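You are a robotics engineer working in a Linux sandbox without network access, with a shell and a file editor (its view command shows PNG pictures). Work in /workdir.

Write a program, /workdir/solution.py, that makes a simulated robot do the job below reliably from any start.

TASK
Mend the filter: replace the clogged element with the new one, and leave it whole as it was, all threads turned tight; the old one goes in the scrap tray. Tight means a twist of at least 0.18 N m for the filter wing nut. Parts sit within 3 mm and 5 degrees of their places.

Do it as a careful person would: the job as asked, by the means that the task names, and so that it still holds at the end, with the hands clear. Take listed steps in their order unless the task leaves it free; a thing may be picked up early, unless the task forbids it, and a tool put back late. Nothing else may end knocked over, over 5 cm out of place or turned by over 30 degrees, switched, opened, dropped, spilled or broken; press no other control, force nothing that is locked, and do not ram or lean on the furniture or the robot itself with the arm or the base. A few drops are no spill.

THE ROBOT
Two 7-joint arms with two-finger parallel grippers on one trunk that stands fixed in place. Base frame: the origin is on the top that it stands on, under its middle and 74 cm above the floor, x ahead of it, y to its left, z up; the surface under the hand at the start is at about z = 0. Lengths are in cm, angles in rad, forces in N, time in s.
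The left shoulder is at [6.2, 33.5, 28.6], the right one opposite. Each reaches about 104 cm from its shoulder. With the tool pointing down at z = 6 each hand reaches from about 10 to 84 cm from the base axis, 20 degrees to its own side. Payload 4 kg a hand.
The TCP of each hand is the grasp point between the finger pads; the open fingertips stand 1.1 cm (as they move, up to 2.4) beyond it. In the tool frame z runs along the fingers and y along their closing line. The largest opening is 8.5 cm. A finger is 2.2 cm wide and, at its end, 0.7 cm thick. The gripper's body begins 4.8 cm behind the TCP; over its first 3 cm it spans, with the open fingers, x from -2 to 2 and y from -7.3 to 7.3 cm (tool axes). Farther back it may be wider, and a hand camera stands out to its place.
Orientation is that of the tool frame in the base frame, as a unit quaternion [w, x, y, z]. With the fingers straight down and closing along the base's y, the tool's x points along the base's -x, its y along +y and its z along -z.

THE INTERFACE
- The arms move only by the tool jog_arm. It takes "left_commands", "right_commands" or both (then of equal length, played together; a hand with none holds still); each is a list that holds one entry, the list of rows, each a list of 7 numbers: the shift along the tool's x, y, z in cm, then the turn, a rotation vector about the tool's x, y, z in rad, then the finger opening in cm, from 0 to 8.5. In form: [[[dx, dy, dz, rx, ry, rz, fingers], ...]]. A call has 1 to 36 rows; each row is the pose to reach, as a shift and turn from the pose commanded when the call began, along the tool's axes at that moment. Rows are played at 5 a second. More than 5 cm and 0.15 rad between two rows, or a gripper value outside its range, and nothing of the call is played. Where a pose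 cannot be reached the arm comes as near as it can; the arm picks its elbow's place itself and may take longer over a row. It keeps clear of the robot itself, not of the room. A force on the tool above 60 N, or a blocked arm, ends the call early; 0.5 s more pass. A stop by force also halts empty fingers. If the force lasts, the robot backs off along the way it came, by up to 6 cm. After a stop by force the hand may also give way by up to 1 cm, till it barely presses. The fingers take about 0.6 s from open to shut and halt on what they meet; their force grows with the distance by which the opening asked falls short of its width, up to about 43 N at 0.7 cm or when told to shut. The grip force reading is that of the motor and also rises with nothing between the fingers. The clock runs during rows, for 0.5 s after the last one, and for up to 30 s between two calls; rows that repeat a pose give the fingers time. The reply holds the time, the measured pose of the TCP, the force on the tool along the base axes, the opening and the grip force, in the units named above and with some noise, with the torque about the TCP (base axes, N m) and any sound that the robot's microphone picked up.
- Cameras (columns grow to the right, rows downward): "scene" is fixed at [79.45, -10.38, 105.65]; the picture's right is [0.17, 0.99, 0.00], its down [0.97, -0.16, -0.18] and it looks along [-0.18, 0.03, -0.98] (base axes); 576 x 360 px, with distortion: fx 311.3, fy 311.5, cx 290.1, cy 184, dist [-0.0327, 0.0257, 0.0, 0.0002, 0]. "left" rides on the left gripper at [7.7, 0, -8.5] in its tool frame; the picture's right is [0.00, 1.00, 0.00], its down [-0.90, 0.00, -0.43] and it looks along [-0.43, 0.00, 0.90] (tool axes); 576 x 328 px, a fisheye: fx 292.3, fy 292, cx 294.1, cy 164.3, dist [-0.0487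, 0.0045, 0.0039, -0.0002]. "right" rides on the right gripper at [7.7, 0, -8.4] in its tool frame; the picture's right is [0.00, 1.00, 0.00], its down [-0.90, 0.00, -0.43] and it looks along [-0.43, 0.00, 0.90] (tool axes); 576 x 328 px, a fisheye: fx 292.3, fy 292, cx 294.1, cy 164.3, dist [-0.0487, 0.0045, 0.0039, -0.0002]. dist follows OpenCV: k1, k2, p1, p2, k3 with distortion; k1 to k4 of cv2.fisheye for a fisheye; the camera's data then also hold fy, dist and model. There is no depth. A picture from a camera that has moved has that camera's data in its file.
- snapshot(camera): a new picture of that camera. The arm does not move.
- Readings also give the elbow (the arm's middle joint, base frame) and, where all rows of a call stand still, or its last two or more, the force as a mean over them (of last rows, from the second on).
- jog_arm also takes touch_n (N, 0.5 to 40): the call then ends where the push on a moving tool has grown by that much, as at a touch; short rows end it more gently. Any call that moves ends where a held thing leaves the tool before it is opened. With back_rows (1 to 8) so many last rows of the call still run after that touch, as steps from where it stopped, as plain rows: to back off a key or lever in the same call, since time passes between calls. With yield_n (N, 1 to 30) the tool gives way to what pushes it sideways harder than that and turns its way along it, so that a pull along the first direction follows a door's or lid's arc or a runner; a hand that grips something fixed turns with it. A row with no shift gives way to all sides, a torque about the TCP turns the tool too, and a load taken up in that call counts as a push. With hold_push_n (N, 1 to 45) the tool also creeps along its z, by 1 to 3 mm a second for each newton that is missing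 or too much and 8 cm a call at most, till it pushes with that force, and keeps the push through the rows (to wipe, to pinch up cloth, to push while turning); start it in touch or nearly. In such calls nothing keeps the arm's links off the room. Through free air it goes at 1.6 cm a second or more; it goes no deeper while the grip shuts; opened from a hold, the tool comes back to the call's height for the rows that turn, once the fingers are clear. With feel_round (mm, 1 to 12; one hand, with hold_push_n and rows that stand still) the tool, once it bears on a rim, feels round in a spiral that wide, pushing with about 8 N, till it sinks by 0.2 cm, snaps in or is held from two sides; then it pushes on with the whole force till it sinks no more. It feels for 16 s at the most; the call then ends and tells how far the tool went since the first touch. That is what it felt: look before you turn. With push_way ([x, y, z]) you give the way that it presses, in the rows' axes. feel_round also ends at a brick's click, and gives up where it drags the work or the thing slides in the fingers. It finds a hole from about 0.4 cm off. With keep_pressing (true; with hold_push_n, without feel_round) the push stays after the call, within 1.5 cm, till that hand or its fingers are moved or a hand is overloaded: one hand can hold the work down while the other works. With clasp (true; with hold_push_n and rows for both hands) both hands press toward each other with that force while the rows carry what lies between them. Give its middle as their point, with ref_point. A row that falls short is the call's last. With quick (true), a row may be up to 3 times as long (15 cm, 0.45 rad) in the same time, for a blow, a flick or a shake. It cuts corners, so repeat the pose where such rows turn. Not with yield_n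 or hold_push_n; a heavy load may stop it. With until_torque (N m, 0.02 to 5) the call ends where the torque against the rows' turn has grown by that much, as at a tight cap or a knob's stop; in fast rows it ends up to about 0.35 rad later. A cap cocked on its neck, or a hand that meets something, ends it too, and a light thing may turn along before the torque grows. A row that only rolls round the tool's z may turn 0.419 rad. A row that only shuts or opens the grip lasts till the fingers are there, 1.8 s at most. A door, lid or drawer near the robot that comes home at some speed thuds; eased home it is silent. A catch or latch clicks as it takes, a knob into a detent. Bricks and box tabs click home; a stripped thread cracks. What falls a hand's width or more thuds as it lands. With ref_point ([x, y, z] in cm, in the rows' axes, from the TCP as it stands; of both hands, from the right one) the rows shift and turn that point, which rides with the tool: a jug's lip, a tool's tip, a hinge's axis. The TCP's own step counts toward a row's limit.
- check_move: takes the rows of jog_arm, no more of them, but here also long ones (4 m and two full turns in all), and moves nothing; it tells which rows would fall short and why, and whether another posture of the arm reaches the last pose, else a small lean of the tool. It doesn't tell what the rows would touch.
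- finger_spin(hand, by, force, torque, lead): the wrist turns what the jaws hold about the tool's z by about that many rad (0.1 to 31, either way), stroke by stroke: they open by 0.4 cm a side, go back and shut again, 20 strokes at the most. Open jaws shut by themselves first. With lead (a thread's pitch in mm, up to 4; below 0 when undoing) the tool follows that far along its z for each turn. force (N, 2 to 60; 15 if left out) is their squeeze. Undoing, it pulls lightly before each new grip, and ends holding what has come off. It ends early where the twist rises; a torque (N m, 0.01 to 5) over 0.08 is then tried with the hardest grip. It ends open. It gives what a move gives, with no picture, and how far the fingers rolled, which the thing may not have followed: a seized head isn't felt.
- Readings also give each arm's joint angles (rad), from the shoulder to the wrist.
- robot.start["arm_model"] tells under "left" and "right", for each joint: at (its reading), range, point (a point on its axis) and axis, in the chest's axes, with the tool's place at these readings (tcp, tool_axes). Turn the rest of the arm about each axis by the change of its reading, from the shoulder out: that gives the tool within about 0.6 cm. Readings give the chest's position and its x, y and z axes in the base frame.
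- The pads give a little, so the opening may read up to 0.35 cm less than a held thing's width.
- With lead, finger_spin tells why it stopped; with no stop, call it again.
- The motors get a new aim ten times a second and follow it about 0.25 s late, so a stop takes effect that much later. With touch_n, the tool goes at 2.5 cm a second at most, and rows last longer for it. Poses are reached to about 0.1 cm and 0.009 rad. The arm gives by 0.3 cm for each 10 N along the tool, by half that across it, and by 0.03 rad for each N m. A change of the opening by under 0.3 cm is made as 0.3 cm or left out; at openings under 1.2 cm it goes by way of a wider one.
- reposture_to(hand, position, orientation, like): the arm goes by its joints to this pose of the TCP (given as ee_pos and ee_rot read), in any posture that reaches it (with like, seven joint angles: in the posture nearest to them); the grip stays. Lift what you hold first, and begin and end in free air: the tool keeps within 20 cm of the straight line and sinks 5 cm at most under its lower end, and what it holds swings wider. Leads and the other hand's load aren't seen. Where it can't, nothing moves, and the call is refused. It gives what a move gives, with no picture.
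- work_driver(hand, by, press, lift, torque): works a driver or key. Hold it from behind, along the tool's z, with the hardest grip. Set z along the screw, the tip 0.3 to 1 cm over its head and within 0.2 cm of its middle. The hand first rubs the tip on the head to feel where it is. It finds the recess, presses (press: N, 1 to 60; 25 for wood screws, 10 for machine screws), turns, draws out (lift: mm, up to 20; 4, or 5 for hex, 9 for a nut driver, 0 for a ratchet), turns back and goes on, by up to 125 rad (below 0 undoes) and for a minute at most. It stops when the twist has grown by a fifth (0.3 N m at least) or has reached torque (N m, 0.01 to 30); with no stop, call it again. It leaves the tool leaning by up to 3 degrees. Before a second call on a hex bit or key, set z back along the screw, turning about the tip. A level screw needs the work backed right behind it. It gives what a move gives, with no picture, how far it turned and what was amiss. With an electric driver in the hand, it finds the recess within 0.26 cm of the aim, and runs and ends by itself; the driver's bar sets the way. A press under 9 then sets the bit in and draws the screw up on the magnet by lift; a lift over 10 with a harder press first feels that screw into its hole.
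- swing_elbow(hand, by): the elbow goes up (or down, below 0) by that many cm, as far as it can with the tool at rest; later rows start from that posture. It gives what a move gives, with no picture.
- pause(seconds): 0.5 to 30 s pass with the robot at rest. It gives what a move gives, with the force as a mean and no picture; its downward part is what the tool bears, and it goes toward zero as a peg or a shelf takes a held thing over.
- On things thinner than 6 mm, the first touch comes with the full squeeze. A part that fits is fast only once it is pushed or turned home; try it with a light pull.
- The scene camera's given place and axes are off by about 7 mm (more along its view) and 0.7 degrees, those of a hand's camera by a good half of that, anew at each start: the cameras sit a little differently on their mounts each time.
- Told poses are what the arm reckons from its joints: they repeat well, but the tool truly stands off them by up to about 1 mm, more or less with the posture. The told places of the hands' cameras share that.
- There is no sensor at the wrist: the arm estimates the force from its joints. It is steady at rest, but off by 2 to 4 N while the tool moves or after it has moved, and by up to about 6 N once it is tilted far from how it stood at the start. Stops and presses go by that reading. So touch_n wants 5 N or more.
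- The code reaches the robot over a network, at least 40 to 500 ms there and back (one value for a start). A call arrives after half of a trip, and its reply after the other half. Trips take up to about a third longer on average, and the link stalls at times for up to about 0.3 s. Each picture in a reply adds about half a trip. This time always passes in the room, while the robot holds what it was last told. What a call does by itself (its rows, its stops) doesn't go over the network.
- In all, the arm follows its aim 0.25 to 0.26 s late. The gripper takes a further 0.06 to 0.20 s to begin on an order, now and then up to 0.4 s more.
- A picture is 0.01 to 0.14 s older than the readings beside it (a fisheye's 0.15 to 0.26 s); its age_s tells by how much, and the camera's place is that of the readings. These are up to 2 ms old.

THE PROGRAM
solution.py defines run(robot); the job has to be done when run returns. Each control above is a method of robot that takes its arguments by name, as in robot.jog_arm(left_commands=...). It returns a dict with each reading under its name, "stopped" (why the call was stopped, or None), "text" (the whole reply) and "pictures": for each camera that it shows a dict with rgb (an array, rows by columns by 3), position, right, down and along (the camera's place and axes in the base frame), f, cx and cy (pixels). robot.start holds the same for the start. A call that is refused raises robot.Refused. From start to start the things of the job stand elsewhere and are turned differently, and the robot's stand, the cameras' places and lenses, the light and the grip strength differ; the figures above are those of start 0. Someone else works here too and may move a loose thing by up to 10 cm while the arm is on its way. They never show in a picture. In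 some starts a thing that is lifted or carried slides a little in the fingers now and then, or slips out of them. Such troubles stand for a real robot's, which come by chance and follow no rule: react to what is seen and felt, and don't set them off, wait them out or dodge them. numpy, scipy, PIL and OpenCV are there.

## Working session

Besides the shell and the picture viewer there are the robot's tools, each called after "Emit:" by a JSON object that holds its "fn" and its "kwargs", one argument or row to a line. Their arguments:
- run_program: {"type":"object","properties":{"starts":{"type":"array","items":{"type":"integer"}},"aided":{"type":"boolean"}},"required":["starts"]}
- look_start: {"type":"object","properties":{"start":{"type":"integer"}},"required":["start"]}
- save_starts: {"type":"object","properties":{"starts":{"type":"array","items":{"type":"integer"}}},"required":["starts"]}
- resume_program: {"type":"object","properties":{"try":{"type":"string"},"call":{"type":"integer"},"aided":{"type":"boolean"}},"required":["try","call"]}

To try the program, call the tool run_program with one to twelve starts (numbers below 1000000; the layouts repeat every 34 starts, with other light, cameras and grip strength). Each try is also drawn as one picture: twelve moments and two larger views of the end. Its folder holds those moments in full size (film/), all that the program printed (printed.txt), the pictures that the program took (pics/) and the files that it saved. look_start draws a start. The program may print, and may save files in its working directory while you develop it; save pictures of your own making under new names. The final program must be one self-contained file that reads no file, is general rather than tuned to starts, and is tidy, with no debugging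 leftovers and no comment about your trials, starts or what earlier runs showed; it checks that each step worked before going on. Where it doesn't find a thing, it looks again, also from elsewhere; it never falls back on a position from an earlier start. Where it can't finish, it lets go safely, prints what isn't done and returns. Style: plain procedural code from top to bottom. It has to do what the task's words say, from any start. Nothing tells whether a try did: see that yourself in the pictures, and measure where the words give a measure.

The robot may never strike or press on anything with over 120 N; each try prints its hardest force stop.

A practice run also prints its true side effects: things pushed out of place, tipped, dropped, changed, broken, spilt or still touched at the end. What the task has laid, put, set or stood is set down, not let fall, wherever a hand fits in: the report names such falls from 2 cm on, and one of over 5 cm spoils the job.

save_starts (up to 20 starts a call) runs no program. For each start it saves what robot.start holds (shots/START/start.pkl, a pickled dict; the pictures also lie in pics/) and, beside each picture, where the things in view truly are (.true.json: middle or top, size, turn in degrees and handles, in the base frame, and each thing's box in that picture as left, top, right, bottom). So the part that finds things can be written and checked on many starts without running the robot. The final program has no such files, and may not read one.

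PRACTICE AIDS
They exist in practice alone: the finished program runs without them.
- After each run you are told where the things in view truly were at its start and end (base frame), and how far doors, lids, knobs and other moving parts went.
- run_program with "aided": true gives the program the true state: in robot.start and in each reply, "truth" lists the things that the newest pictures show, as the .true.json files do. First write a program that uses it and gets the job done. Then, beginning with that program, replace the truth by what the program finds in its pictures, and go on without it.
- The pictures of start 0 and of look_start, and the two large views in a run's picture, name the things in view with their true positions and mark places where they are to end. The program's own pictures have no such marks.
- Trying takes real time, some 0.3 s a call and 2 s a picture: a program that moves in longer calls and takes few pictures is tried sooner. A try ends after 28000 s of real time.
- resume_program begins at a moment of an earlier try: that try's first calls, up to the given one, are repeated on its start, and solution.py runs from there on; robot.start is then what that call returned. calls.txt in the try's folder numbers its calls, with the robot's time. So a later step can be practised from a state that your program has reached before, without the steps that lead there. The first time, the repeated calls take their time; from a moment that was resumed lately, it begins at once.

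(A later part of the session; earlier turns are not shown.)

```bash
cd /workdir; cat dev/core.py | sed -n 420,800p
```

```text
            blocks.append((distance(xy, place['xy']) - distance(hull, place['xy']).max(), hull[:, 2].max()))
    return min((np.hypot(np.maximum(beside, 0), np.maximum(z - top, 0)) - balls[:, 3]).min() for beside, top in blocks)


def ways_to_grip(part, place, easy):
    """Each as (place, yaw, lean, upright); upright is the lean at which the held part stands, or nearly."""
    if place['lying']:
        ends = [place] if part in ('wing nut', 'canister') else [place, dict(place, heading=place['heading'] + np.pi)]
        leans = [(np.pi, 0, 1.15), (np.pi, -0.4, 1.15), (np.pi, -0.7, 0.87), (0, 0.4, -0.75), (0, 0.8, -0.75)]
        return [(end, end['heading'] + flip, lean, upright) for end in ends for flip, lean, upright in leans]
    yaws = place['heading'] - FLAT + np.array([0, np.pi]) if part == 'wing nut' else easy + 0.4 * np.arange(-6, 7)
    leans = [0] if on_stud(place) else [0, 0.15, 0.3, 0.45, 0.6, -0.3]
    return [(place, yaw, lean, lean) for yaw in yaws for lean in leans]


def plan_grip(part, place):
    """The best grip: with room round the hand, the wrist at ease, and upright and left-handed if it can be."""
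    spec, lying, plans = PARTS[part], place['lying'], []
    width = spec['span'] if lying else spec['width']
    gap = min(8.5, width + 2.4) if lying else spec['opening']
    for hand in ['left'] if on_stud(place) else PARKING:
        easy = easy_yaw(hand, place['xy'])
        for end, yaw, lean, upright in ways_to_grip(part, place, easy):
            yaw = easy + wrap(yaw - easy)
            above_middle = 0.1 * spec['height'] if lying else spec['pinch'] - spec['height'] / 2
            pinch = middle(part, end) + above_middle * attitude(end)[:, 2]
            off_floor = (place['floor'] + 0.13 + FINGER_HALF_WIDTH * abs(np.sin(lean)) - pinch[2]) / np.cos(lean)
            tcp = pinch - pose(yaw, lean).apply(UP) * max(0.3 if lying else spec['depth'], FINGERTIP + off_floor)
            effort = max(strain(hand, tcp, yaw, lean), strain(hand, tcp + 6 * UP, yaw, max(lean, 0)))
            room = 1 if on_stud(place) else clearance(part, tcp, yaw, lean, gap)
            if effort < 1 and room > -1.2:
                awkward = np.pi / 2 - abs(upright - lean) if lying else abs(lean)
                cost = effort + 0.1 * abs(yaw - easy) + 3 * awkward - min(room, 1) + 0.7 * (hand == 'right')
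                plans.append(dict(cost=cost, hand=hand, place=end, tcp=tcp, yaw=yaw, lean=lean,
                                  upright=upright, gap=gap, width=width))
    return min(plans, key=lambda plan: plan['cost'], default=None)


def landing(xy, floor, yaw):
    """The TCP at which the held part stands at xy on that floor."""
    turn = pose(yaw, held['upright'])
    return at_height(xy - turn.apply(held['middle'])[:2], floor - turn.apply(held['points'])[:, 2].min())


def free_spot():
    """A roomy spot on the board for the held part, in the left hand's reach, and the yaw to set it down with."""
    part, hand, (centre, axes) = held['part'], held['hand'], site['board']
    spots = centre + np.array([(along, back) for along in range(-29, 30) for back in range(-9, 10)]) @ axes
    spots = spots[abs(distance(spots, shoulder['left']) - 48) < 17]
    room = [-inside(spots, site['stud'], axes, PLATE_SIZE), -inside(spots, *site['tray'], TRAY_SIZE) - 1]
    room += [distance(spots, where[other]['xy']) - PARTS[other]['radius'] for other in where if other != part]
    room = np.min(room + [distance(spots, xy) - 3 for xy in blocked], 0) - PARTS[part]['radius']
    merit = np.minimum(room, 6) - 0.03 * distance(spots, site['stud']) + 0.02 * behind_board(spots)
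    merit += 0.7 * (distance(spots, shoulder['right']) > 64)    # leaves room where both hands reach
    for xy in [spots[i] for i in np.argsort(-merit) if room[i] > 1]:
        for yaw in easy_yaw(hand, xy) + np.array([0, 0.8, -0.8, 1.3, -1.3, 1.7, -1.7]):
            goal = landing(xy, BOARD_TOP, yaw), yaw, held['upright']
            if strain(hand, *goal) < 0.9 and clearance(part, *goal, held['gap']) > 0.5:
                return xy, yaw
    raise Trouble(f'there is no room for the {part}')


# ---------------------------------------------------------------- moving

def stance(hand):
    """The commanded position, yaw and lean; like the wrist, the yaw counts on past a half turn."""
    position, turn = aim[hand]
    across = turn.apply([0, 1, 0])
    rough = easy_yaw(hand, position) + now[hand + '_joint angles'][6] * (1 if hand == 'right' else -1)
    yaw = rough + wrap(np.arctan2(-across[0], across[1]) - rough)
    return position, yaw, (pose(yaw, 0).inv() * turn).as_rotvec()[1]


def check_hold():
    """Notice a part that has left the fingers; near the stud it may have dropped onto it."""
    if held and now[held['hand'] + '_finger_gap'] < held['width'] - 0.7:
        part, tcp = held['part'], measured(held['hand'])[0]
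        opening[held['hand']] = held['gap']
        where[part] = stud_place(part)
        if distance(tcp, site['stud']) > 7:
            where[part].update(xy=tcp[:2], lost=True)
        held.clear()
        raise Trouble(f'the {part} slipped out of the fingers')


def play(robot, hand, rows, **limits):
    """Play rows of shifts and turns; True if one of the limits, such as touch_n, stopped them."""
    rows = np.c_[rows, np.full(len(rows), opening[hand])]
    now.update(robot.jog_arm(**{hand + '_commands': [rows.tolist()]}, **limits))
    position, turn = aim[hand]
    position, turn = position + turn.apply(rows[-1, :3]), turn * Rot.from_rotvec(rows[-1, 3:6])
    shift, twist = measured(hand)[0] - position, (turn.inv() * measured(hand)[1]).as_rotvec()
    astray = bool(now['stopped']) or np.linalg.norm(shift) > 0.8 or np.linalg.norm(twist) > 0.08
    share = 1 if astray or 'hold_push_n' in limits else 0 if limits else 0.3
    aim[hand] = position + share * shift, turn * Rot.from_rotvec(share * twist)
    check_hold()
    if astray and not limits:
        raise Trouble(f'the {hand} hand did not get where it was sent')
    return astray


def shares(count):
    """Fractions of a way in so many rows, and a row of rest at its end."""
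    return np.minimum(np.arange(1, count + 2) / count, 1)


def move(robot, hand, goal, yaw=None, lean=None, step=2, **limits):
    """Go straight to a pose, by that step a row; True if one of the limits stopped the hand."""
    start, *angles = stance(hand)
    turn = np.zeros(2) if yaw is None else np.subtract([yaw, lean], angles)
    count = int(max(np.linalg.norm(goal - start) / step, np.linalg.norm(turn) / 0.11)) + 1
    way = [(start + (goal - start) * u, pose(*(angles + turn * u))) for u in shares(count)]
    for stretch in np.array_split(np.arange(len(way)), 1 + len(way) // 26):
        position, back = aim[hand][0], aim[hand][1].inv()
        rows = [[*back.apply(way[i][0] - position), *(back * way[i][1]).as_rotvec()] for i in stretch]
        if play(robot, hand, rows, **limits):
            return True
    return False


def fingers(robot, hand, gap):
    opening[hand] = gap
    play(robot, hand, np.zeros((2, 6)))
    return now[hand + '_finger_gap']


def rise(robot, hand, z, **limits):
    """Go up to that height, drawing in toward the shoulder as far as the arm's reach demands."""
    tcp, yaw, lean = stance(hand)
    return z > tcp[2] + 0.2 and move(robot, hand, within_reach(hand, at_height(tcp, z), yaw, lean), step=1.5, **limits)


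def safe_level(leans):
    """The TCP's height at which the hand, and what it holds, pass over the filter."""
    balls, levels = hand_balls(8.5), []
    for lean in leans:
        levels.append(CANISTER_TOP + NUT['height'] + 1 - (pose(0, lean).apply(balls[:, :3])[:, 2] - balls[:, 3]).min())
        if held:
            levels.append(STUD_TOP + 1 - pose(0, lean).apply(held['points'])[:, 2].min())
    return max(levels)


def travel(robot, hand, goal, yaw, lean):
    """Go to a pose in free air: up, across and down, unless it is close by."""
    start, yaw_before, lean_before = stance(hand)
    if distance(start, goal) > 1.5 or abs(yaw - yaw_before) + abs(lean - lean_before) > 0.3:
        level = max(start[2], goal[2], safe_level(np.linspace(lean_before, lean, 5)))
        rise(robot, hand, level)
        move(robot, hand, within_reach(hand, at_height(goal, level), yaw, lean), yaw, lean)
    move(robot, hand, goal, yaw, lean)


def descend(robot, hand, tcp, beyond=0):
    """Go down to tcp, or that far beyond it, by touch; tells how far above it the hand stopped."""
    height = measured(hand)[0][2] - tcp[2]
    for _ in range(6):
        if height > 1.5:
            touched = move(robot, hand, tcp + 1.2 * UP, step=0.5, touch_n=8)
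        else:
            touched = move(robot, hand, tcp - beyond * UP, step=0.12, touch_n=6)
        before, height = height, measured(hand)[0][2] - tcp[2]
        if height < 0.2 or (touched and before - height < 0.15):
            break
    return height


def park(robot, hand):
    """Take the hand out to its side, and bring the arm into its usual posture."""
    goal = PARKING[hand]
    if distance(aim[hand][0], goal) < 2:
        return
    yaw = easy_yaw(hand, goal)
    travel(robot, hand, goal, yaw, 0)
    if np.abs(now[hand + '_joint angles'])[[2, 4]].max() > 0.8:
        usual = [(yaw - np.pi) * (1 if hand == 'right' else -1), 0.2, 0, 1.5, 0, 1.45, 0]
        now.update(robot.reposture_to(hand=hand, position=goal.tolist(), like=usual,
                                      orientation=np.roll(pose(yaw, 0).as_quat(), 1).tolist()))
        aim[hand] = measured(hand)


def make_way_for(robot, hand):
    park(robot, 'right' if hand == 'left' else 'left')


def look_down(robot, xy, z=26):
    """A picture from above xy, by the left hand unless the right one is much nearer."""
    hand = 'left' if distance(xy, shoulder['left']) < max(68, distance(xy, shoulder['right'])) else 'right'
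    make_way_for(robot, hand)
    yaw, opening[hand] = easy_yaw(hand, xy), 8.5
    travel(robot, hand, within_reach(hand, at_height(xy, z), yaw, 0.3), yaw, 0.3)
    return look(robot, hand)


# ---------------------------------------------------------------- finding things

def lay_out(pics):
    """Note roughly where the filter, the board and the tray are; False unless the pictures show all three."""
    grid = level_grid((50, 0), SEAT + 5, 70, 0.75)
    fits = [fit_part(pic, 'canister', xy, SEAT, False) for pic in pics for xy in blobs(pic, 'canister', grid, True)]
    canister = max(fits, key=lambda fit: fit['score'], default=dict(score=0))
    if canister['score'] < 0.36:
        return False
    centre, axes, board_score = fit_rectangle(pics, 'green', -1, BOARD_TOP, BOARD_SIZE, canister['xy'], 8)
    *tray, tray_score = fit_rectangle(pics, 'red', 1, 3, TRAY_SIZE, centre, 35)
    axes = axes * np.sign((tray[0] - canister['xy']) @ axes[1])
    site.update(stud=canister['xy'], board=(centre, axes), tray=tuple(tray))
    return board_score > 0.35 and tray_score > 0.45


def calibrate(robot, hand):
    """Look at the nut's hub from several sides; this corrects the hand's camera and gives the stud's place."""
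    make_way_for(robot, hand)
    opening[hand], easy, sightings = NUT['opening'], easy_yaw(hand, site['stud']), []
    travel(robot, hand, within_reach(hand, at_height(site['stud'], 30), easy, 0), easy, 0)
    top = CANISTER_TOP + NUT['face'][0]
    hub = at_height(fit_part(look(robot, hand), 'canister', site['stud'], SEAT, False)['xy'], top)

    def errors(guess):
        pixels = [project(dict(pic, fix=guess[:6]), guess[6:]) - pixel for pic, pixel in sightings]
        return np.r_[np.ravel(pixels) / 0.4, guess[:3] / 0.25, guess[3:6] / 0.005, (guess[8] - top) / 0.03]

    for z, turn in ((27, 0), (27, 1.5), (21, 1.5), (21, 0), (21, -1.5), (27, -1.5)):
        move(robot, hand, at_height(hub, z), easy + turn, 0)
        pic = look(robot, hand)
        centre = face_centre(pic, 'wing nut', hub, CANISTER_TOP, 1.8)
        if centre is not None:
            sightings.append((pic, project(pic, centre)))
            fit = least_squares(errors, np.r_[mount[hand], hub], loss='soft_l1')
            mount[hand], hub = fit.x[:6], fit.x[6:]
    if not sightings or (np.hypot(*fit.fun[:-7].reshape(-1, 2).T) < 5).sum() < 5:
        mount[hand] = np.zeros(6)
        raise Trouble(f'the {hand} camera did not get a steady view of the wing nut')
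    return hub[:2]


def search(robot, part, misses=()):
    """Look for a lost part: round its last place, then all over the board, then from the scene camera."""
    last, (centre, axes) = where[part]['xy'], site['board']
    views = [centre + np.array([along, back]) @ axes for along in range(-36, 37, 12) for back in (-16, -2, 12)]
    for xy in [last] + sorted(views, key=lambda view: distance(view, last)):
        place = spot(look_down(robot, xy), part, xy, 16, misses)
        if place['score'] > 0.3:
            return place
    for hand in PARKING:
        park(robot, hand)
    place = spot(look(robot, 'scene'), part, centre, 60, misses)
    if place['score'] < 0.3:
        raise Trouble(f'the {part} is nowhere to be seen')
    return place


def refresh(robot):
    """See from the scene camera whether somebody has moved one of the big loose parts."""
    pic = look(robot, 'scene')
    for part in ('canister', 'new element'):
        if part != held.get('part') and not on_stud(where[part]):
            place = spot(pic, part, where[part]['xy'], 13)
            if place['score'] > 0.4 and distance(place['xy'], where[part]['xy']) > 2.5:
                where[part] = place


def find_tray(robot):
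    """Note where the tray is now."""
    last, pics = site['tray'][0], []
    for xy in (last, (last + site['stud']) / 2):
        pics.append(look_down(robot, xy))
        *tray, score = fit_rectangle(pics, 'red', 1, 3, TRAY_SIZE, last, 13)
        if score > 0.4:
            site['tray'] = tuple(tray)
            return
    raise Trouble('the scrap tray is not to be seen')


def hover(robot, part, plan, lean):
    """Bring the open hand over the part, high enough to clear it whether it stands or lies."""
    place, hand = plan['place'], plan['hand']
    make_way_for(robot, hand)
    opening[hand] = plan['gap']
    top = STUD_TOP if on_stud(place) else place['floor'] + max(PARTS[part]['height'], 2 * PARTS[part]['side'])
    over = plan['tcp'] if lean == plan['lean'] else place['xy']
    travel(robot, hand, within_reach(hand, at_height(over, top + 5), plan['yaw'], lean), plan['yaw'], lean)


def close_look(robot, part, place):
    """The part's exact place, from just above where it is thought to be; None if it isn't there."""
    plan = plan_grip(part, place)
    if plan is None:
        return None
    hover(robot, part, plan, max(plan['lean'], 0))
    pic = look(robot, plan['hand'])
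    if on_stud(place):
        return dict(place, heading=fit_part(pic, part, place['xy'], place['floor'], False, 6)['heading'])
    seen = spot(pic, part, place['xy'], PARTS[part]['radius'] + 2)
    if seen['score'] < 0.28:
        return None
    if 'face' in PARTS[part] and not seen['lying']:
        centre = face_centre(pic, part, seen['xy'], seen['floor'], 0.6)
        if centre is not None:
            seen['xy'] = centre[:2]
    return seen


# ---------------------------------------------------------------- taking and setting down

def note_hold(part, plan, exact):
    """Note how the part sits in the fingers; an exact hold is one that is good enough to refit it."""
    back = pose(plan['yaw'], plan['lean']).inv()
    tips = [[side * FINGER_HALF_WIDTH, 0, FINGERTIP] for side in (-1, 1)]
    held.update(plan, part=part, exact=exact, middle=back.apply(middle(part, plan['place']) - plan['tcp']),
                points=np.vstack([back.apply(outline(part, plan['place']) - plan['tcp']), tips]))


def centre_grip(robot, part):
    """Shift the left hand's grip till the standing part is in the middle of it; False if that fails."""
    spec = PARTS[part]
    for _ in range(3):
        pic, tcp = look(robot, 'left'), measured('left')[0]
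        centre = face_centre(pic, part, tcp, tcp[2] - spec['pinch'] - spec['depth'], 0.7)
        if centre is None:
            return False
        if distance(centre, tcp) < (0.1 if part == 'wing nut' else 0.18):
            return True
        fingers(robot, 'left', spec['opening'])
        move(robot, 'left', at_height(centre, tcp[2]), step=0.3)
        fingers(robot, 'left', 0)
    return False


def grip(robot, part, place):
    """Grip the part and lift it a little; False if the fingers don't meet what they should."""
    plan = plan_grip(part, place)
    if plan is None:
        return False
    hand = plan['hand']
    hover(robot, part, plan, plan['lean'])
    over = aim[hand][0]
    if descend(robot, hand, plan['tcp']) < 1.5 and abs(fingers(robot, hand, 0) - plan['width']) < 0.45:
        plain = hand == 'left' and plan['lean'] == 0 and not place['lying']
        note_hold(part, plan, plain and (part == 'spring' or on_stud(place) or centre_grip(robot, part)))
        tcp = aim[hand][0]
        if not rise(robot, hand, tcp[2] + 2.5, touch_n=15):
            return True
        held.clear()
        descend(robot, hand, tcp)
    fingers(robot, hand, plan['gap'])
    move(robot, hand, over, step=1)
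    return False


def take(robot, part):
    """Get the part into a hand, wherever it is now."""
    misses = []
    for _ in range(14):
        if held:
            return
        if where[part].get('lost'):
            where[part] = search(robot, part, misses)
        place = where[part]
        seen = close_look(robot, part, place)
        if seen and (distance(seen['xy'], place['xy']) > 1.2 or seen['lying'] != place['lying']):
            where[part] = seen
        elif not (seen and grip(robot, part, seen)):
            misses.append(place['xy'])
            where[part] = dict(place, lost=True)
    if not held:
        raise Trouble(f'the {part} could not be picked up')


def lower(robot, xy, floor, yaw):
    """Carry the held part over xy and lower it by touch; False if it meets something too early."""
    hand, tcp = held['hand'], landing(xy, floor, yaw)
    free = STUD_TOP + 1 if distance(xy, site['stud']) < 1 else floor + 3.5
    travel(robot, hand, tcp + (free - floor) * UP, yaw, held['upright'])
    if descend(robot, hand, tcp, 1) > 0.9:
        return False
    where[held['part']] = dict(xy=xy, floor=floor, lying=False,
                               heading=held['place']['heading'] + yaw - held['yaw'])
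    return True


def release(robot):
```

```bash
cd /workdir; cat dev/core.py | sed -n 800,1200p; cat dev/harness.py; cat dev/faults.py
```

```text
def release(robot):
    hand, gap = held['hand'], held['gap']
    held.clear()
    fingers(robot, hand, gap)
    rise(robot, hand, safe_level([stance(hand)[2]]))


def set_aside(robot, part):
    """Stand the part on a free spot of the board."""
    take(robot, part)
    refresh(robot)
    xy, yaw = free_spot()
    if not lower(robot, xy, BOARD_TOP, yaw):
        blocked.append(xy)
        raise Trouble(f'something is in the way of the {part}')
    release(robot)


def take_exactly(robot, part):
    """Get the part upright and centred into the left hand, by way of the board if need be."""
    for _ in range(3):
        take(robot, part)
        if held['exact']:
            return
        set_aside(robot, part)
    raise Trouble(f'the {part} does not sit well in the fingers')


# ---------------------------------------------------------------- the wing nut

def roll(robot, by, step=0.35, **limits):
    """Turn the left hand anticlockwise about the stud; with the fingers shut it follows the thread."""
    climb = by * LEAD * (opening['left'] == 0)
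    return play(robot, 'left', np.outer(shares(int(abs(by) / step) + 1), [0, 0, -climb, 0, 0, -by]), **limits)


def nut_tcp(foot):
    return at_height(site['stud'], foot + NUT['pinch'] + NUT['depth'])


def shut_on_nut(robot):
    if abs(fingers(robot, 'left', 0) - NUT['width']) > 0.45:
        raise Trouble('the fingers did not meet the hub of the wing nut')


def grip_nut(robot, way):
    """Grip the nut on the stud so that the fingers bear on its wings; way is 1 to undo it, -1 to tighten it."""
    make_way_for(robot, 'left')
    opening['left'], easy = NUT['opening'], easy_yaw('left', site['stud'])
    travel(robot, 'left', at_height(site['stud'], 22), easy, 0)
    heading = fit_part(look(robot, 'left'), 'wing nut', site['stud'], CANISTER_TOP, False, 8)['heading']
    start = easy - 0.4 * way
    move(robot, 'left', at_height(site['stud'], 22), start + wrap(heading + way * FLAT - start, np.pi), 0)
    if descend(robot, 'left', nut_tcp(CANISTER_TOP + 0.05)) > 0.5:
        raise Trouble('the fingers did not get round the wing nut')
    shut_on_nut(robot)


def regrip_nut(robot, way, foot):
    """Let go of the nut, go back by half a turn and grip it again."""
    fingers(robot, 'left', NUT['opening'])
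    roll(robot, -way * np.pi)
    move(robot, 'left', nut_tcp(foot))
    shut_on_nut(robot)


def nut_comes_off(robot):
    """Try the nut with a light pull; if the thread holds it, go back to where the pull began."""
    tcp, z = aim['left'][0], measured('left')[0][2]
    move(robot, 'left', tcp + 0.6 * UP, step=0.15, touch_n=10)
    if measured('left')[0][2] > z + 0.3:
        return True
    move(robot, 'left', tcp, step=0.3)
    return False


def twist(robot):
    """The mean twist against tightening that the left hand bears at rest."""
    readings = [robot.pause(seconds=0.5) for _ in range(3)]
    now.update(readings[-1])
    return np.mean([reading['left_torque'][2] for reading in readings])


# ---------------------------------------------------------------- the steps of the job

def survey(robot):
    """Find the filter, the board, the tray and the new element, and correct the cameras."""
    for hand in PARKING:
        park(robot, hand)
    pics = [look(robot, 'scene')]
    views = [(48, 25), (48, 0), (48, -30)]
    while not lay_out(pics):
        if not views:
            raise Trouble('the filter, its board and the tray are not all to be seen')
        pics.append(look_down(robot, views.pop(0), 36))
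    if distance(site['stud'], shoulder['right']) < 64:
        calibrate(robot, 'right')
    shift = calibrate(robot, 'left') - site['stud']
    site.update(stud=site['stud'] + shift, **{name: (site[name][0] + shift, site[name][1]) for name in ('board', 'tray')})
    mount['scene'][:3] += at_height(shift, 0) @ camera_frame(pics[0])[1]
    where.update({part: stud_place(part) for part in PARTS if part != 'new element'})
    where['new element'] = {'xy': site['stud'], **spot(pics[0], 'new element', site['stud'], 45)}
    if where['new element']['score'] < 0.3:
        where['new element'] = search(robot, 'new element')


def bring_near(robot, part):
    """Move the part into the left hand's upright reach, if it is beyond that."""
    if held or where[part].get('lost') or distance(where[part]['xy'], shoulder['left']) > 65.5:
        set_aside(robot, part)


def undo_nut(robot):
    """Unscrew the nut by half turns till it comes off in the fingers."""
    grip_nut(robot, 1)
    end, turned = easy_yaw('left', site['stud']) + np.pi / 2, 0
    while turned < 18 * np.pi:
        by = end - stance('left')[1]
        roll(robot, by)
        turned += by
        if turned > 8 * np.pi and nut_comes_off(robot):
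            place = dict(stud_place('wing nut'), heading=end - FLAT)
            note_hold('wing nut', dict(hand='left', place=place, tcp=nut_tcp(place['floor']), yaw=end, lean=0,
                                       upright=0, gap=NUT['opening'], width=NUT['width']), False)
            return
        regrip_nut(robot, 1, min(CANISTER_TOP + turned * LEAD, NUT['seat']))
    raise Trouble('the wing nut does not come off')


def scrap(robot, part):
    """Stand the part in the tray, and see that it is there."""
    if not held:
        find_tray(robot)
    take_exactly(robot, part)
    yaw = easy_yaw('left', site['tray'][0])
    centre = within_reach('left', landing(site['tray'][0], TRAY_FLOOR, yaw), yaw, 0)[:2]
    if not lower(robot, centre, TRAY_FLOOR, yaw):
        raise Trouble(f'the {part} does not go down into the tray')
    release(robot)
    find_tray(robot)
    if inside(centre, *site['tray'], TRAY_SIZE) < 3:
        raise Trouble(f'the {part} is not in the tray')


def refit(robot, part):
    """Lower the part over the stud onto its seat, and see that it sits there."""
    take_exactly(robot, part)
    stud, seat = site['stud'], PARTS[part]['seat']
    if not lower(robot, stud, seat, easy_yaw('left', stud)):
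        raise Trouble(f'the {part} does not go down to its seat')
    release(robot)
    if 'face' in PARTS[part]:
        centre = face_centre(look(robot, 'left'), part, stud, seat, 0.6)
        if centre is None or distance(centre, stud) > 0.3:
            raise Trouble(f'the {part} does not sit on its seat')


def start_nut(robot):
    """Set the nut on the stud and turn it under a light push till the thread holds it."""
    take_exactly(robot, 'wing nut')
    yaw = easy_yaw('left', site['stud']) + np.pi / 2
    for attempt in range(12):
        offset = 0.07 * np.sqrt(attempt) * np.array([np.cos(2.4 * attempt), np.sin(2.4 * attempt)])
        if not lower(robot, site['stud'] + offset, NUT['seat'], yaw):
            break
        roll(robot, -np.pi, 0.2, hold_push_n=4)
        if not nut_comes_off(robot):
            site['stud'] = site['stud'] + offset
            release(robot)
            return
    raise Trouble('the thread does not take the wing nut')


def tighten_nut(robot):
    """Run the nut down by half turns, then go on in small steps till the twist is there."""
    grip_nut(robot, -1)
    end, turned, near = easy_yaw('left', site['stud']) - np.pi / 2, 0, False
    idle = twist(robot)
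    while turned < 14 * np.pi:
        if stance('left')[1] < end + 0.05:
            regrip_nut(robot, -1, CANISTER_TOP + 0.1)
        yaw = stance('left')[1]
        near = near or turned > 9 * np.pi - 0.01
        by = 0.1 if near else min(yaw - end, 9 * np.pi - turned)
        near = roll(robot, -by, until_torque=0.6) or near
        turned += max(yaw - stance('left')[1], 0.05)
        if near and now['left_torque'][2] - idle > TIGHT:
            loaded = twist(robot)
            fingers(robot, 'left', NUT['opening'])
            idle = twist(robot)
            if loaded - idle > TIGHT - 0.1:
                break
            shut_on_nut(robot)
    else:
        raise Trouble('the wing nut does not get tight')
    rise(robot, 'left', 22)
    hub = face_centre(look(robot, 'left'), 'wing nut', site['stud'], CANISTER_TOP, 0.8)
    if hub is not None and distance(hub, site['stud']) > 0.35:
        raise Trouble('the wing nut is tight but stands too high')
    print(f'The wing nut is tight at about {loaded - idle:.2f} N m.')


def back_off(robot):
    """After a trouble: a held part is lifted and will be gripped anew; an empty hand opens and parks."""
    for hand in PARKING:
        if hand == held.get('hand'):
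            held['exact'] = False
            rise(robot, hand, safe_level([stance(hand)[2]]))
        elif distance(aim[hand][0], PARKING[hand]) > 2:
            fingers(robot, hand, max(opening[hand], NUT['opening']))
            rise(robot, hand, safe_level([stance(hand)[2]]))
            park(robot, hand)


def insist(robot, attempts, step, *parts):
    """Do a step, and begin it again after each trouble; False if it never works."""
    for attempt in range(attempts):
        try:
            if attempt:
                back_off(robot)
            step(robot, *parts)
            return True
        except (Trouble, robot.Refused) as trouble:
            print(f'Trouble: {trouble}.')
    return False


def run(robot):
    now.update(robot.start)
    for hand in PARKING:
        shoulder[hand] = np.add(now['arm_model'][hand]['point'][1], now['chest position'])
        aim[hand], opening[hand] = measured(hand), 8.5
    mount.update({camera: np.zeros(6) for camera in ('scene', 'left', 'right')})

    steps = [('find the filter', survey),
             ('bring the new element within reach', bring_near, 'new element'),
             ('undo the wing nut', undo_nut),
             ('set the wing nut aside', set_aside, 'wing nut'),
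             ('set the canister aside', set_aside, 'canister'),
             ('set the spring aside', set_aside, 'spring'),
             ('put the old element in the tray', scrap, 'old element'),
             ('fit the new element', refit, 'new element'),
             ('refit the spring', refit, 'spring'),
             ('refit the canister', refit, 'canister'),
             ('start the wing nut on its thread', start_nut),
             ('tighten the wing nut', tighten_nut)]
    while steps and insist(robot, 6, *steps[0][1:]):
        print('Done:', steps.pop(0)[0])
    for what, *_ in steps:
        print('Not done:', what)
    if held:
        insist(robot, 2, set_aside, held['part'])
    insist(robot, 2, back_off)


# ======== dev harness
import builtins, pickle, traceback
OUT, LOG, TRUE = [], [], {}
FAULTS = {}
TNAME = {'wing nut': 'filter wing nut', 'canister': 'filter canister', 'spring': 'filter spring', 'old element': 'clogged element', 'new element': 'new element'}
def fmt(v):
    if isinstance(v, dict): return '{' + ' '.join(f'{k}={fmt(x)}' for k, x in v.items() if k not in ('points', 'place', 'middle')) + '}' if 'rgb' not in v else 'pic'
    if isinstance(v, (list, tuple, np.ndarray)): return '(' + ' '.join(fmt(x) for x in v) + ')'
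    if isinstance(v, (float, np.floating)): return '%.2f' % v
    return str(v)
def log(*a): OUT.append('%6.1f ' % now.get('clock', 0) + ' '.join(fmt(x) for x in a))
def print(*a):
    log('PRINT', *a)
    if not str(a[0]).startswith('Done'): builtins.print(*a)
class Proxy:
    def __init__(s, r): s.r = r; s.start = r.start; s.Refused = r.Refused
    def __getattr__(s, name):
        def call(**kw):
            r = getattr(s.r, name)(**kw)
            for t in r.get('truth') or []:
                if 'centre' in t: TRUE[t['name']] = t
            if name == 'snapshot':
                r = {**now, **r}; cam = kw['camera']; h = cam if cam != 'scene' else 'left'
                pic = dict(r['pictures'][cam]); pic['rgb'] = cv2.imencode('.png', pic['rgb'])[1]; pic['fix'] = mount[cam].copy()
                tag = '/'.join(f.name for f in traceback.extract_stack()[:-2] if f.filename == traceback.extract_stack()[-1].filename and f.name not in ('run', 'wrapped', 'insist'))
                LOG.append(dict(tag=tag, cam=cam, pic=pic, truth=r.get('truth'), tcp=r[h + '_ee_pos'], rot=r[h + '_ee_rot'], gap=r[h + '_finger_gap'], t=r['clock'],
                                site=pickle.loads(pickle.dumps(site)), where=pickle.loads(pickle.dumps(where))))
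                log('  pic', len(LOG) - 1, cam, tag, r[h + '_ee_pos'], 'q', r[h + '_joint angles'])
            elif name != 'pause':
                extra = [l for l in r['text'].split('\n') if not l.startswith(('left_', 'right_', 'chest', 'clock')) and 'joints allow' not in l]
                if name != 'jog_arm' or extra:
                    h = 'right' if 'right_commands' in kw or kw.get('hand') == 'right' else 'left'
                    log('  !!', name, h, [e[:150] for e in extra], r.get(h + '_ee_pos'), 'F', r.get(h + '_wrist_force'), 'q', r.get(h + '_joint angles'))
            return r
        return call
def spy(name):
    f = globals()[name]
    def wrapped(*a, **k):
        r = f(*a, **k)
        t = [TRUE.get(TNAME[x]) for x in a if isinstance(x, str) and x in TNAME]
        log(name, [x for x in a if not isinstance(x, Proxy)][:4] if name != 'lay_out' else site, '->', r, *(['TRUE', t[0]['centre'], np.radians(t[0]['yaw']), t[0]['tilt']] if t and t[0] else []))
        return r
    globals()[name] = wrapped
for n in ('lay_out', 'calibrate', 'spot', 'face_centre', 'plan_grip', 'free_spot', 'descend', 'nut_comes_off', 'twist', 'grip', 'fingers'): spy(n)
core_run = run
def run(robot):
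    try: core_run(Proxy(robot))
    except Exception: log(traceback.format_exc()); builtins.print(traceback.format_exc()[-600:])
    finally:
        log('END', site, mount)
        open('out.txt', 'w').write('\n'.join(OUT)); pickle.dump(LOG, open('log.pkl', 'wb'))
import zlib
RNG = []; PLAN = {}; COUNT = [0]
core_travel = travel
def travel(robot, hand, goal, yaw, lean):
    if not RNG:
        RNG.append(np.random.default_rng(zlib.crc32(robot.start['pictures']['scene']['rgb'].tobytes())))
        for k in RNG[0].choice(np.arange(11), NFAULT, replace=False): PLAN[int(k)] = RNG[0].choice(MODES)
    if held and held['hand'] == hand and held['upright'] == held['lean']:
        mode = PLAN.pop(COUNT[0], None); COUNT[0] += 1
        if mode:
            rng = RNG[0]; start, y0, l0 = stance(hand); level = max(start[2], goal[2], safe_level([l0]))
            u = rng.uniform(0, 1); part = held['part']
            if mode == 'slip':
                if rng.uniform() < 0.3: rise(robot, hand, start[2] + u * (level - start[2]))
                else:
                    rise(robot, hand, level); move(robot, hand, within_reach(hand, at_height(start + u * (goal - start), level), y0, l0), y0 + u * (yaw - y0), l0)
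            else:
                xy, _ = free_spot(); xy = xy + 0.5 * (site['board'][0] + 20 * np.sign((xy - site['stud']) @ site['board'][1][0]) * site['board'][1][0] * [1, 1] - xy) * (inside(xy, *site['tray'], TRAY_SIZE) < -12)
                y = easy_yaw(hand, xy) + rng.uniform(-1.5, 1.5); l = -0.95 if part in ('wing nut', 'spring') else -0.85
                core_travel(robot, hand, at_height(xy, 1.5 + (7.5 if part != 'canister' else 11.5)), y, l)
            log('FAULT', mode, part, 'u', u, aim[hand][0]); builtins.print('FAULT', mode, part)
            keep = dict(held); held.clear(); fingers(robot, hand, min(8.5, keep['width'] + 2.5)); rise(robot, hand, aim[hand][0][2] + 5); fingers(robot, hand, 0); held.update(keep)
            robot.pause(seconds=2); robot.snapshot(camera='scene'); t = TRUE[TNAME[part]]; log('FELL', t['centre'], t['tilt'])
            check_hold()
    core_travel(robot, hand, goal, yaw, lean)
```

```bash
cd /workdir; ls runs | tail -30; for s in 3 15; do echo == $s; grep -nE "PRINT|FAULT|FELL|!!" runs/019_start$s/out.txt | cut -c1-330 | head -50; done
```

```text
015_start0
015_start12
016_start19
016_start2
016_start20
016_start22
016_start26
016_start27
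016_start3
016_start30
016_start32
016_start4
016_start6
016_start8
017_start0
017_start32
018_start0
018_start32
019_start1
019_start10
019_start15
019_start19
019_start2
019_start20
019_start27
019_start3
019_start4
019_start5
019_start7
019_start8
== 3
32:  84.0 PRINT Done: find the filter
43: 128.4   !! jog_arm right (stopped in row 14 (right hand): the force on the tool changed by as much as was asked; the commanded pose now lies on the row's line, as far along as ) (39.10 14.37 7.82) F (-0.40 0.60 1.90) q (1.09 0.85 0.24 1.32 -0.21 0.99 0.16)
46: 136.3 PRINT Done: bring the new element within reach
47: 148.6   !! reposture_to right () (43.98 -46.01 34.98) F (0.00 0.80 -0.60) q (-0.30 0.21 0.04 1.48 -0.01 1.45 0.02)
67: 259.3   !! jog_arm left (stopped in row 6 (left hand): the force on the tool changed by as much as was asked; the commanded pose now lies on the row's line, as far along as th) (44.85 -0.34 18.58) F (-0.30 0.70 0.00) q (1.19 0.68 0.83 1.48 -0.52 1.21 -1.13)
71: 273.6   !! jog_arm left (stopped in row 5 (left hand): the force on the tool changed by as much as was asked; the commanded pose now lies on the row's line, as far along as th) (44.85 -0.30 18.60) F (0.20 3.00 1.00) q (1.19 0.68 0.83 1.48 -0.52 1.21 -1.13)
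75: 287.6   !! jog_arm left (stopped in row 6 (left hand): the force on the tool changed by as much as was asked; the commanded pose now lies on the row's line, as far along as th) (44.86 -0.31 18.76) F (0.60 0.50 -1.50) q (1.18 0.68 0.83 1.47 -0.52 1.22 -1.14)
80: 303.8 PRINT Done: undo the wing nut
84: 315.5   !! jog_arm left (stopped in row 11 (left hand): the force on the tool changed by as much as was asked; the commanded pose now lies on the row's line, as far along as t) (50.91 -13.72 4.41) F (0.70 -0.30 1.50) q (0.95 1.07 0.36 0.99 -0.35 1.14 0.20)
85: 318.6   !! jog_arm left (stopped in row 5 (left hand): the force on the tool changed by as much as was asked; the commanded pose now lies on the row's line, as far along as th) (50.91 -13.72 4.41) F (0.60 -0.10 1.60) q (0.95 1.07 0.36 0.99 -0.35 1.14 0.20)
88: 325.4 PRINT Done: set the wing nut aside
98: 350.8   !! jog_arm left (stopped in row 15 (left hand): the force on the tool changed by as much as was asked; the commanded pose now lies on the row's line, as far along as t) (36.64 -8.41 12.60) F (1.60 -0.30 -1.10) q (1.13 0.67 0.33 1.54 -0.25 0.97 0.21)
101: 358.2 PRINT Done: set the canister aside
112: 379.5 FAULT slip spring u 0.43 (44.13 -6.44 21.08)
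113: 379.5   !! jog_arm left (heard: thud) (44.09 -6.47 21.08) F (1.50 -0.20 -1.20) q (1.01 0.65 0.39 1.27 -0.24 1.26 0.18)
117: 384.4 FELL (42.20 -8.30 2.40) 180
118: 384.4 PRINT Trouble: the spring slipped out of the fingers.
120: 400.3   !! reposture_to left () (44.00 45.98 34.95) F (0.70 1.00 0.40) q (-0.31 0.22 0.03 1.47 -0.00 1.46 0.02)
141: 467.9   !! jog_arm left (stopped in row 9 (left hand): the force on the tool changed by as much as was asked; the commanded pose now lies on the row's line, as far along as th) (43.11 -14.55 4.55) F (-0.20 0.50 0.20) q (0.71 0.99 -0.41 1.20 0.39 1.02 -0.23)
142: 470.5   !! jog_arm left (stopped in row 5 (left hand): the force on the tool changed by as much as was asked; the commanded pose now lies on the row's line, as far along as th) (43.13 -14.60 4.53) F (-1.00 0.70 0.50) q (0.72 0.99 -0.40 1.20 0.39 1.02 -0.24)
145: 477.4 PRINT Done: set the spring aside
153: 503.3   !! jog_arm left (stopped in row 8 (left hand): the held thing left the tool; the commanded pose is now the measured one) (44.90 -0.28 23.41) F (0.50 1.90 -0.10) q (0.47 0.57 -0.41 1.36 0.23 1.25 -0.17)
154: 505.4 PRINT Trouble: the old element slipped out of the fingers.
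163: 553.3   !! jog_arm left (stopped in row 10 (left hand): the force on the tool changed by as much as was asked; the commanded pose now lies on the row's line, as far along as t) (22.39 11.18 8.66) F (1.20 0.80 -0.80) q (0.47 0.41 -0.56 2.35 0.47 0.48 -0.48)
164: 556.1   !! jog_arm left (stopped in row 3 (left hand): the force on the tool changed by as much as was asked; the commanded pose now lies on the row's line, as far along as th) (22.38 11.18 8.66) F (1.50 0.80 -1.10) q (0.48 0.41 -0.56 2.35 0.47 0.48 -0.48)
168: 566.8 PRINT Done: put the old element in the tray
179: 597.0   !! jog_arm left (stopped in row 14 (left hand): the force on the tool changed by as much as was asked; the commanded pose now lies on the row's line, as far along as t) (44.91 -0.28 11.83) F (1.70 1.50 0.50) q (0.41 0.73 -0.50 1.54 0.40 0.98 -0.31)
184: 604.8 PRINT Done: fit the new element
192: 631.7   !! jog_arm left (stopped in row 14 (left hand): the force on the tool changed by as much as was asked; the commanded pose now lies on the row's line, as far along as t) (44.91 -0.35 14.30) F (1.80 0.50 0.00) q (0.41 0.70 -0.50 1.50 0.37 1.04 -0.28)
195: 638.8 PRINT Done: refit the spring
207: 663.5 PRINT Trouble: the left hand did not get where it was sent.
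208: 666.3 PRINT Trouble: the left hand did not get where it was sent.
209: 666.3   !! jog_arm left (left hand out of reach, approached as far as the arm can: row 1 (row 1: joint 6 at its end (1 is at the shoulder); short by 0.4 cm and 0.0 rad)) (34.79 1.32 27.02) F (2.40 1.60 -4.50) q (0.39 0.96 -0.63 0.92 -0.03 2.05 -0.74)
212: 667.4 FAULT slip canister u 0.35 (34.71 1.33 27.26)
214: 669.5   !! jog_arm left (left hand out of reach, approached as far as the arm can: row 1 (row 1: joint 6 at its end (1 is at the shoulder); short by 0.9 cm and 0.017 rad)) (34.79 1.32 27.42) F (2.40 1.00 -3.30) q (0.39 0.96 -0.63 0.91 -0.04 2.06 -0.75)
215: 670.6 PRINT Trouble: the left hand did not get where it was sent.
217: 671.8   !! jog_arm left (left hand out of reach, approached as far as the arm can: row 1 (row 1: joint 6 at its end (1 is at the shoulder); short by 0.8 cm and 0.017 rad)) (34.91 1.30 27.81) F (2.70 1.90 -2.00) q (0.38 0.95 -0.63 0.91 -0.04 2.05 -0.75)
218: 672.8 PRINT Trouble: the left hand did not get where it was sent.
220: 674.0   !! jog_arm left (left hand out of reach, approached as far as the arm can: row 1 (row 1: joint 6 at its end (1 is at the shoulder); short by 1.1 cm and 0.017 rad)) (34.98 1.39 28.12) F (4.80 1.70 -2.10) q (0.37 0.95 -0.66 0.91 -0.03 2.05 -0.76)
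221: 675.0 PRINT Trouble: the left hand did not get where it was sent.
223: 676.2   !! jog_arm left (left hand out of reach, approached as far as the arm can: row 1 (row 1: joint 6 at its end (1 is at the shoulder); short by 1.0 cm and 0.017 rad)) (35.11 1.35 28.57) F (4.00 1.00 -1.30) q (0.36 0.94 -0.65 0.91 -0.04 2.05 -0.77)
224: 677.3 PRINT Trouble: the left hand did not get where it was sent.
225: 677.3 PRINT Not done: refit the canister
226: 677.3 PRINT Not done: start the wing nut on its thread
227: 677.3 PRINT Not done: tighten the wing nut
229: 678.5   !! jog_arm left (left hand out of reach, approached as far as the arm can: row 1 (row 1: joint 6 at its end (1 is at the shoulder); short by 1.0 cm and 0.017 rad)) (35.12 1.34 28.88) F (3.70 0.10 -1.00) q (0.37 0.94 -0.65 0.90 -0.04 2.06 -0.77)
230: 679.5 PRINT Trouble: the left hand did not get where it was sent.
232: 680.7   !! jog_arm left (left hand out of reach, approached as far as the arm can: row 1 (row 1: joint 6 at its end (1 is at the shoulder); short by 1.1 cm and 0.017 rad)) (35.10 1.35 28.94) F (3.50 0.60 -1.70) q (0.35 0.94 -0.70 0.90 -0.01 2.06 -0.79)
233: 681.9 PRINT Trouble: the left hand did not get where it was sent.
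== 15
32:  91.0 PRINT Done: find the filter
43: 128.1 FAULT slip new element u 0.31 (62.22 -19.46 14.42)
47: 133.9 FELL (62.20 -19.50 4.60) 0
48: 133.9 PRINT Trouble: the new element slipped out of the fingers.
63: 185.5 FAULT topple new element u 0.86 (44.12 -20.47 9.01)
67: 191.2 FELL (44.70 -22.20 4.10) 90
68: 191.2 PRINT Trouble: the new element slipped out of the fingers.
70: 199.1   !! jog_arm right (right hand out of reach, approached as far as the arm can: row 4 (row 4: joint 6 at its end (1 is at the shoulder); short by 1.0 cm and 0.017 rad)) (44.20 -20.45 25.70) F (-0.40 -0.30 -1.70) q (-0.02 0.91 -0.44 1.00 -0.03 2.05 -0.52)
71: 201.2 PRINT Trouble: the right hand did not get where it was sent.
73: 202.6   !! jog_arm right (right hand out of reach, approached as far as the arm can: row 1 (row 1: joint 6 at its end (1 is at the shoulder); short by 0.9 cm and 0.017 rad)) (44.22 -20.41 26.11) F (-2.00 -0.80 -2.40) q (-0.02 0.90 -0.44 1.00 -0.04 2.05 -0.51)
74: 203.8 PRINT Trouble: the right hand did not get where it was sent.
76: 205.2   !! jog_arm right (right hand out of reach, approached as far as the arm can: row 1 (row 1: joint 6 at its end (1 is at the shoulder); short by 1.2 cm and 0.0 rad)) (44.33 -20.47 26.47) F (-1.20 -0.30 -1.10) q (-0.04 0.90 -0.47 1.00 -0.03 2.05 -0.53)
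77: 206.3 PRINT Trouble: the right hand did not get where it was sent.
79: 207.7   !! jog_arm right (right hand out of reach, approached as far as the arm can: row 1 (row 1: joint 6 at its end (1 is at the shoulder); short by 1.1 cm and 0.017 rad)) (44.34 -20.54 26.76) F (-0.50 0.10 -1.80) q (-0.04 0.89 -0.47 1.00 -0.03 2.05 -0.53)
80: 208.8 PRINT Trouble: the right hand did not get where it was sent.
81: 208.8 PRINT Not done: bring the new element within reach
82: 208.8 PRINT Not done: undo the wing nut
83: 208.8 PRINT Not done: set the wing nut aside
84: 208.8 PRINT Not done: set the canister aside
85: 208.8 PRINT Not done: set the spring aside
86: 208.8 PRINT Not done: put the old element in the tray
87: 208.8 PRINT Not done: fit the new element
88: 208.8 PRINT Not done: refit the spring
89: 208.8 PRINT Not done: refit the canister
90: 208.8 PRINT Not done: start the wing nut on its thread
91: 208.8 PRINT Not done: tighten the wing nut
93: 210.2   !! jog_arm right (right hand out of reach, approached as far as the arm can: row 1 (row 1: joint 6 at its end (1 is at the shoulder); short by 1.0 cm and 0.017 rad)) (44.43 -20.54 27.19) F (-0.50 -0.70 -2.20) q (-0.04 0.88 -0.47 1.00 -0.03 2.05 -0.53)
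94: 211.4 PRINT Trouble: the right hand did not get where it was sent.
96: 212.8   !! jog_arm right (right hand out of reach, approached as far as the arm can: row 1 (row 1: joint 6 at its end (1 is at the shoulder); short by 1.0 cm and 0.017 rad)) (44.41 -20.54 27.48) F (-0.50 -0.70 -1.80) q (-0.04 0.88 -0.47 0.99 -0.04 2.06 -0.53)
97: 214.0 PRINT Trouble: the right hand did not get where it was sent.
```

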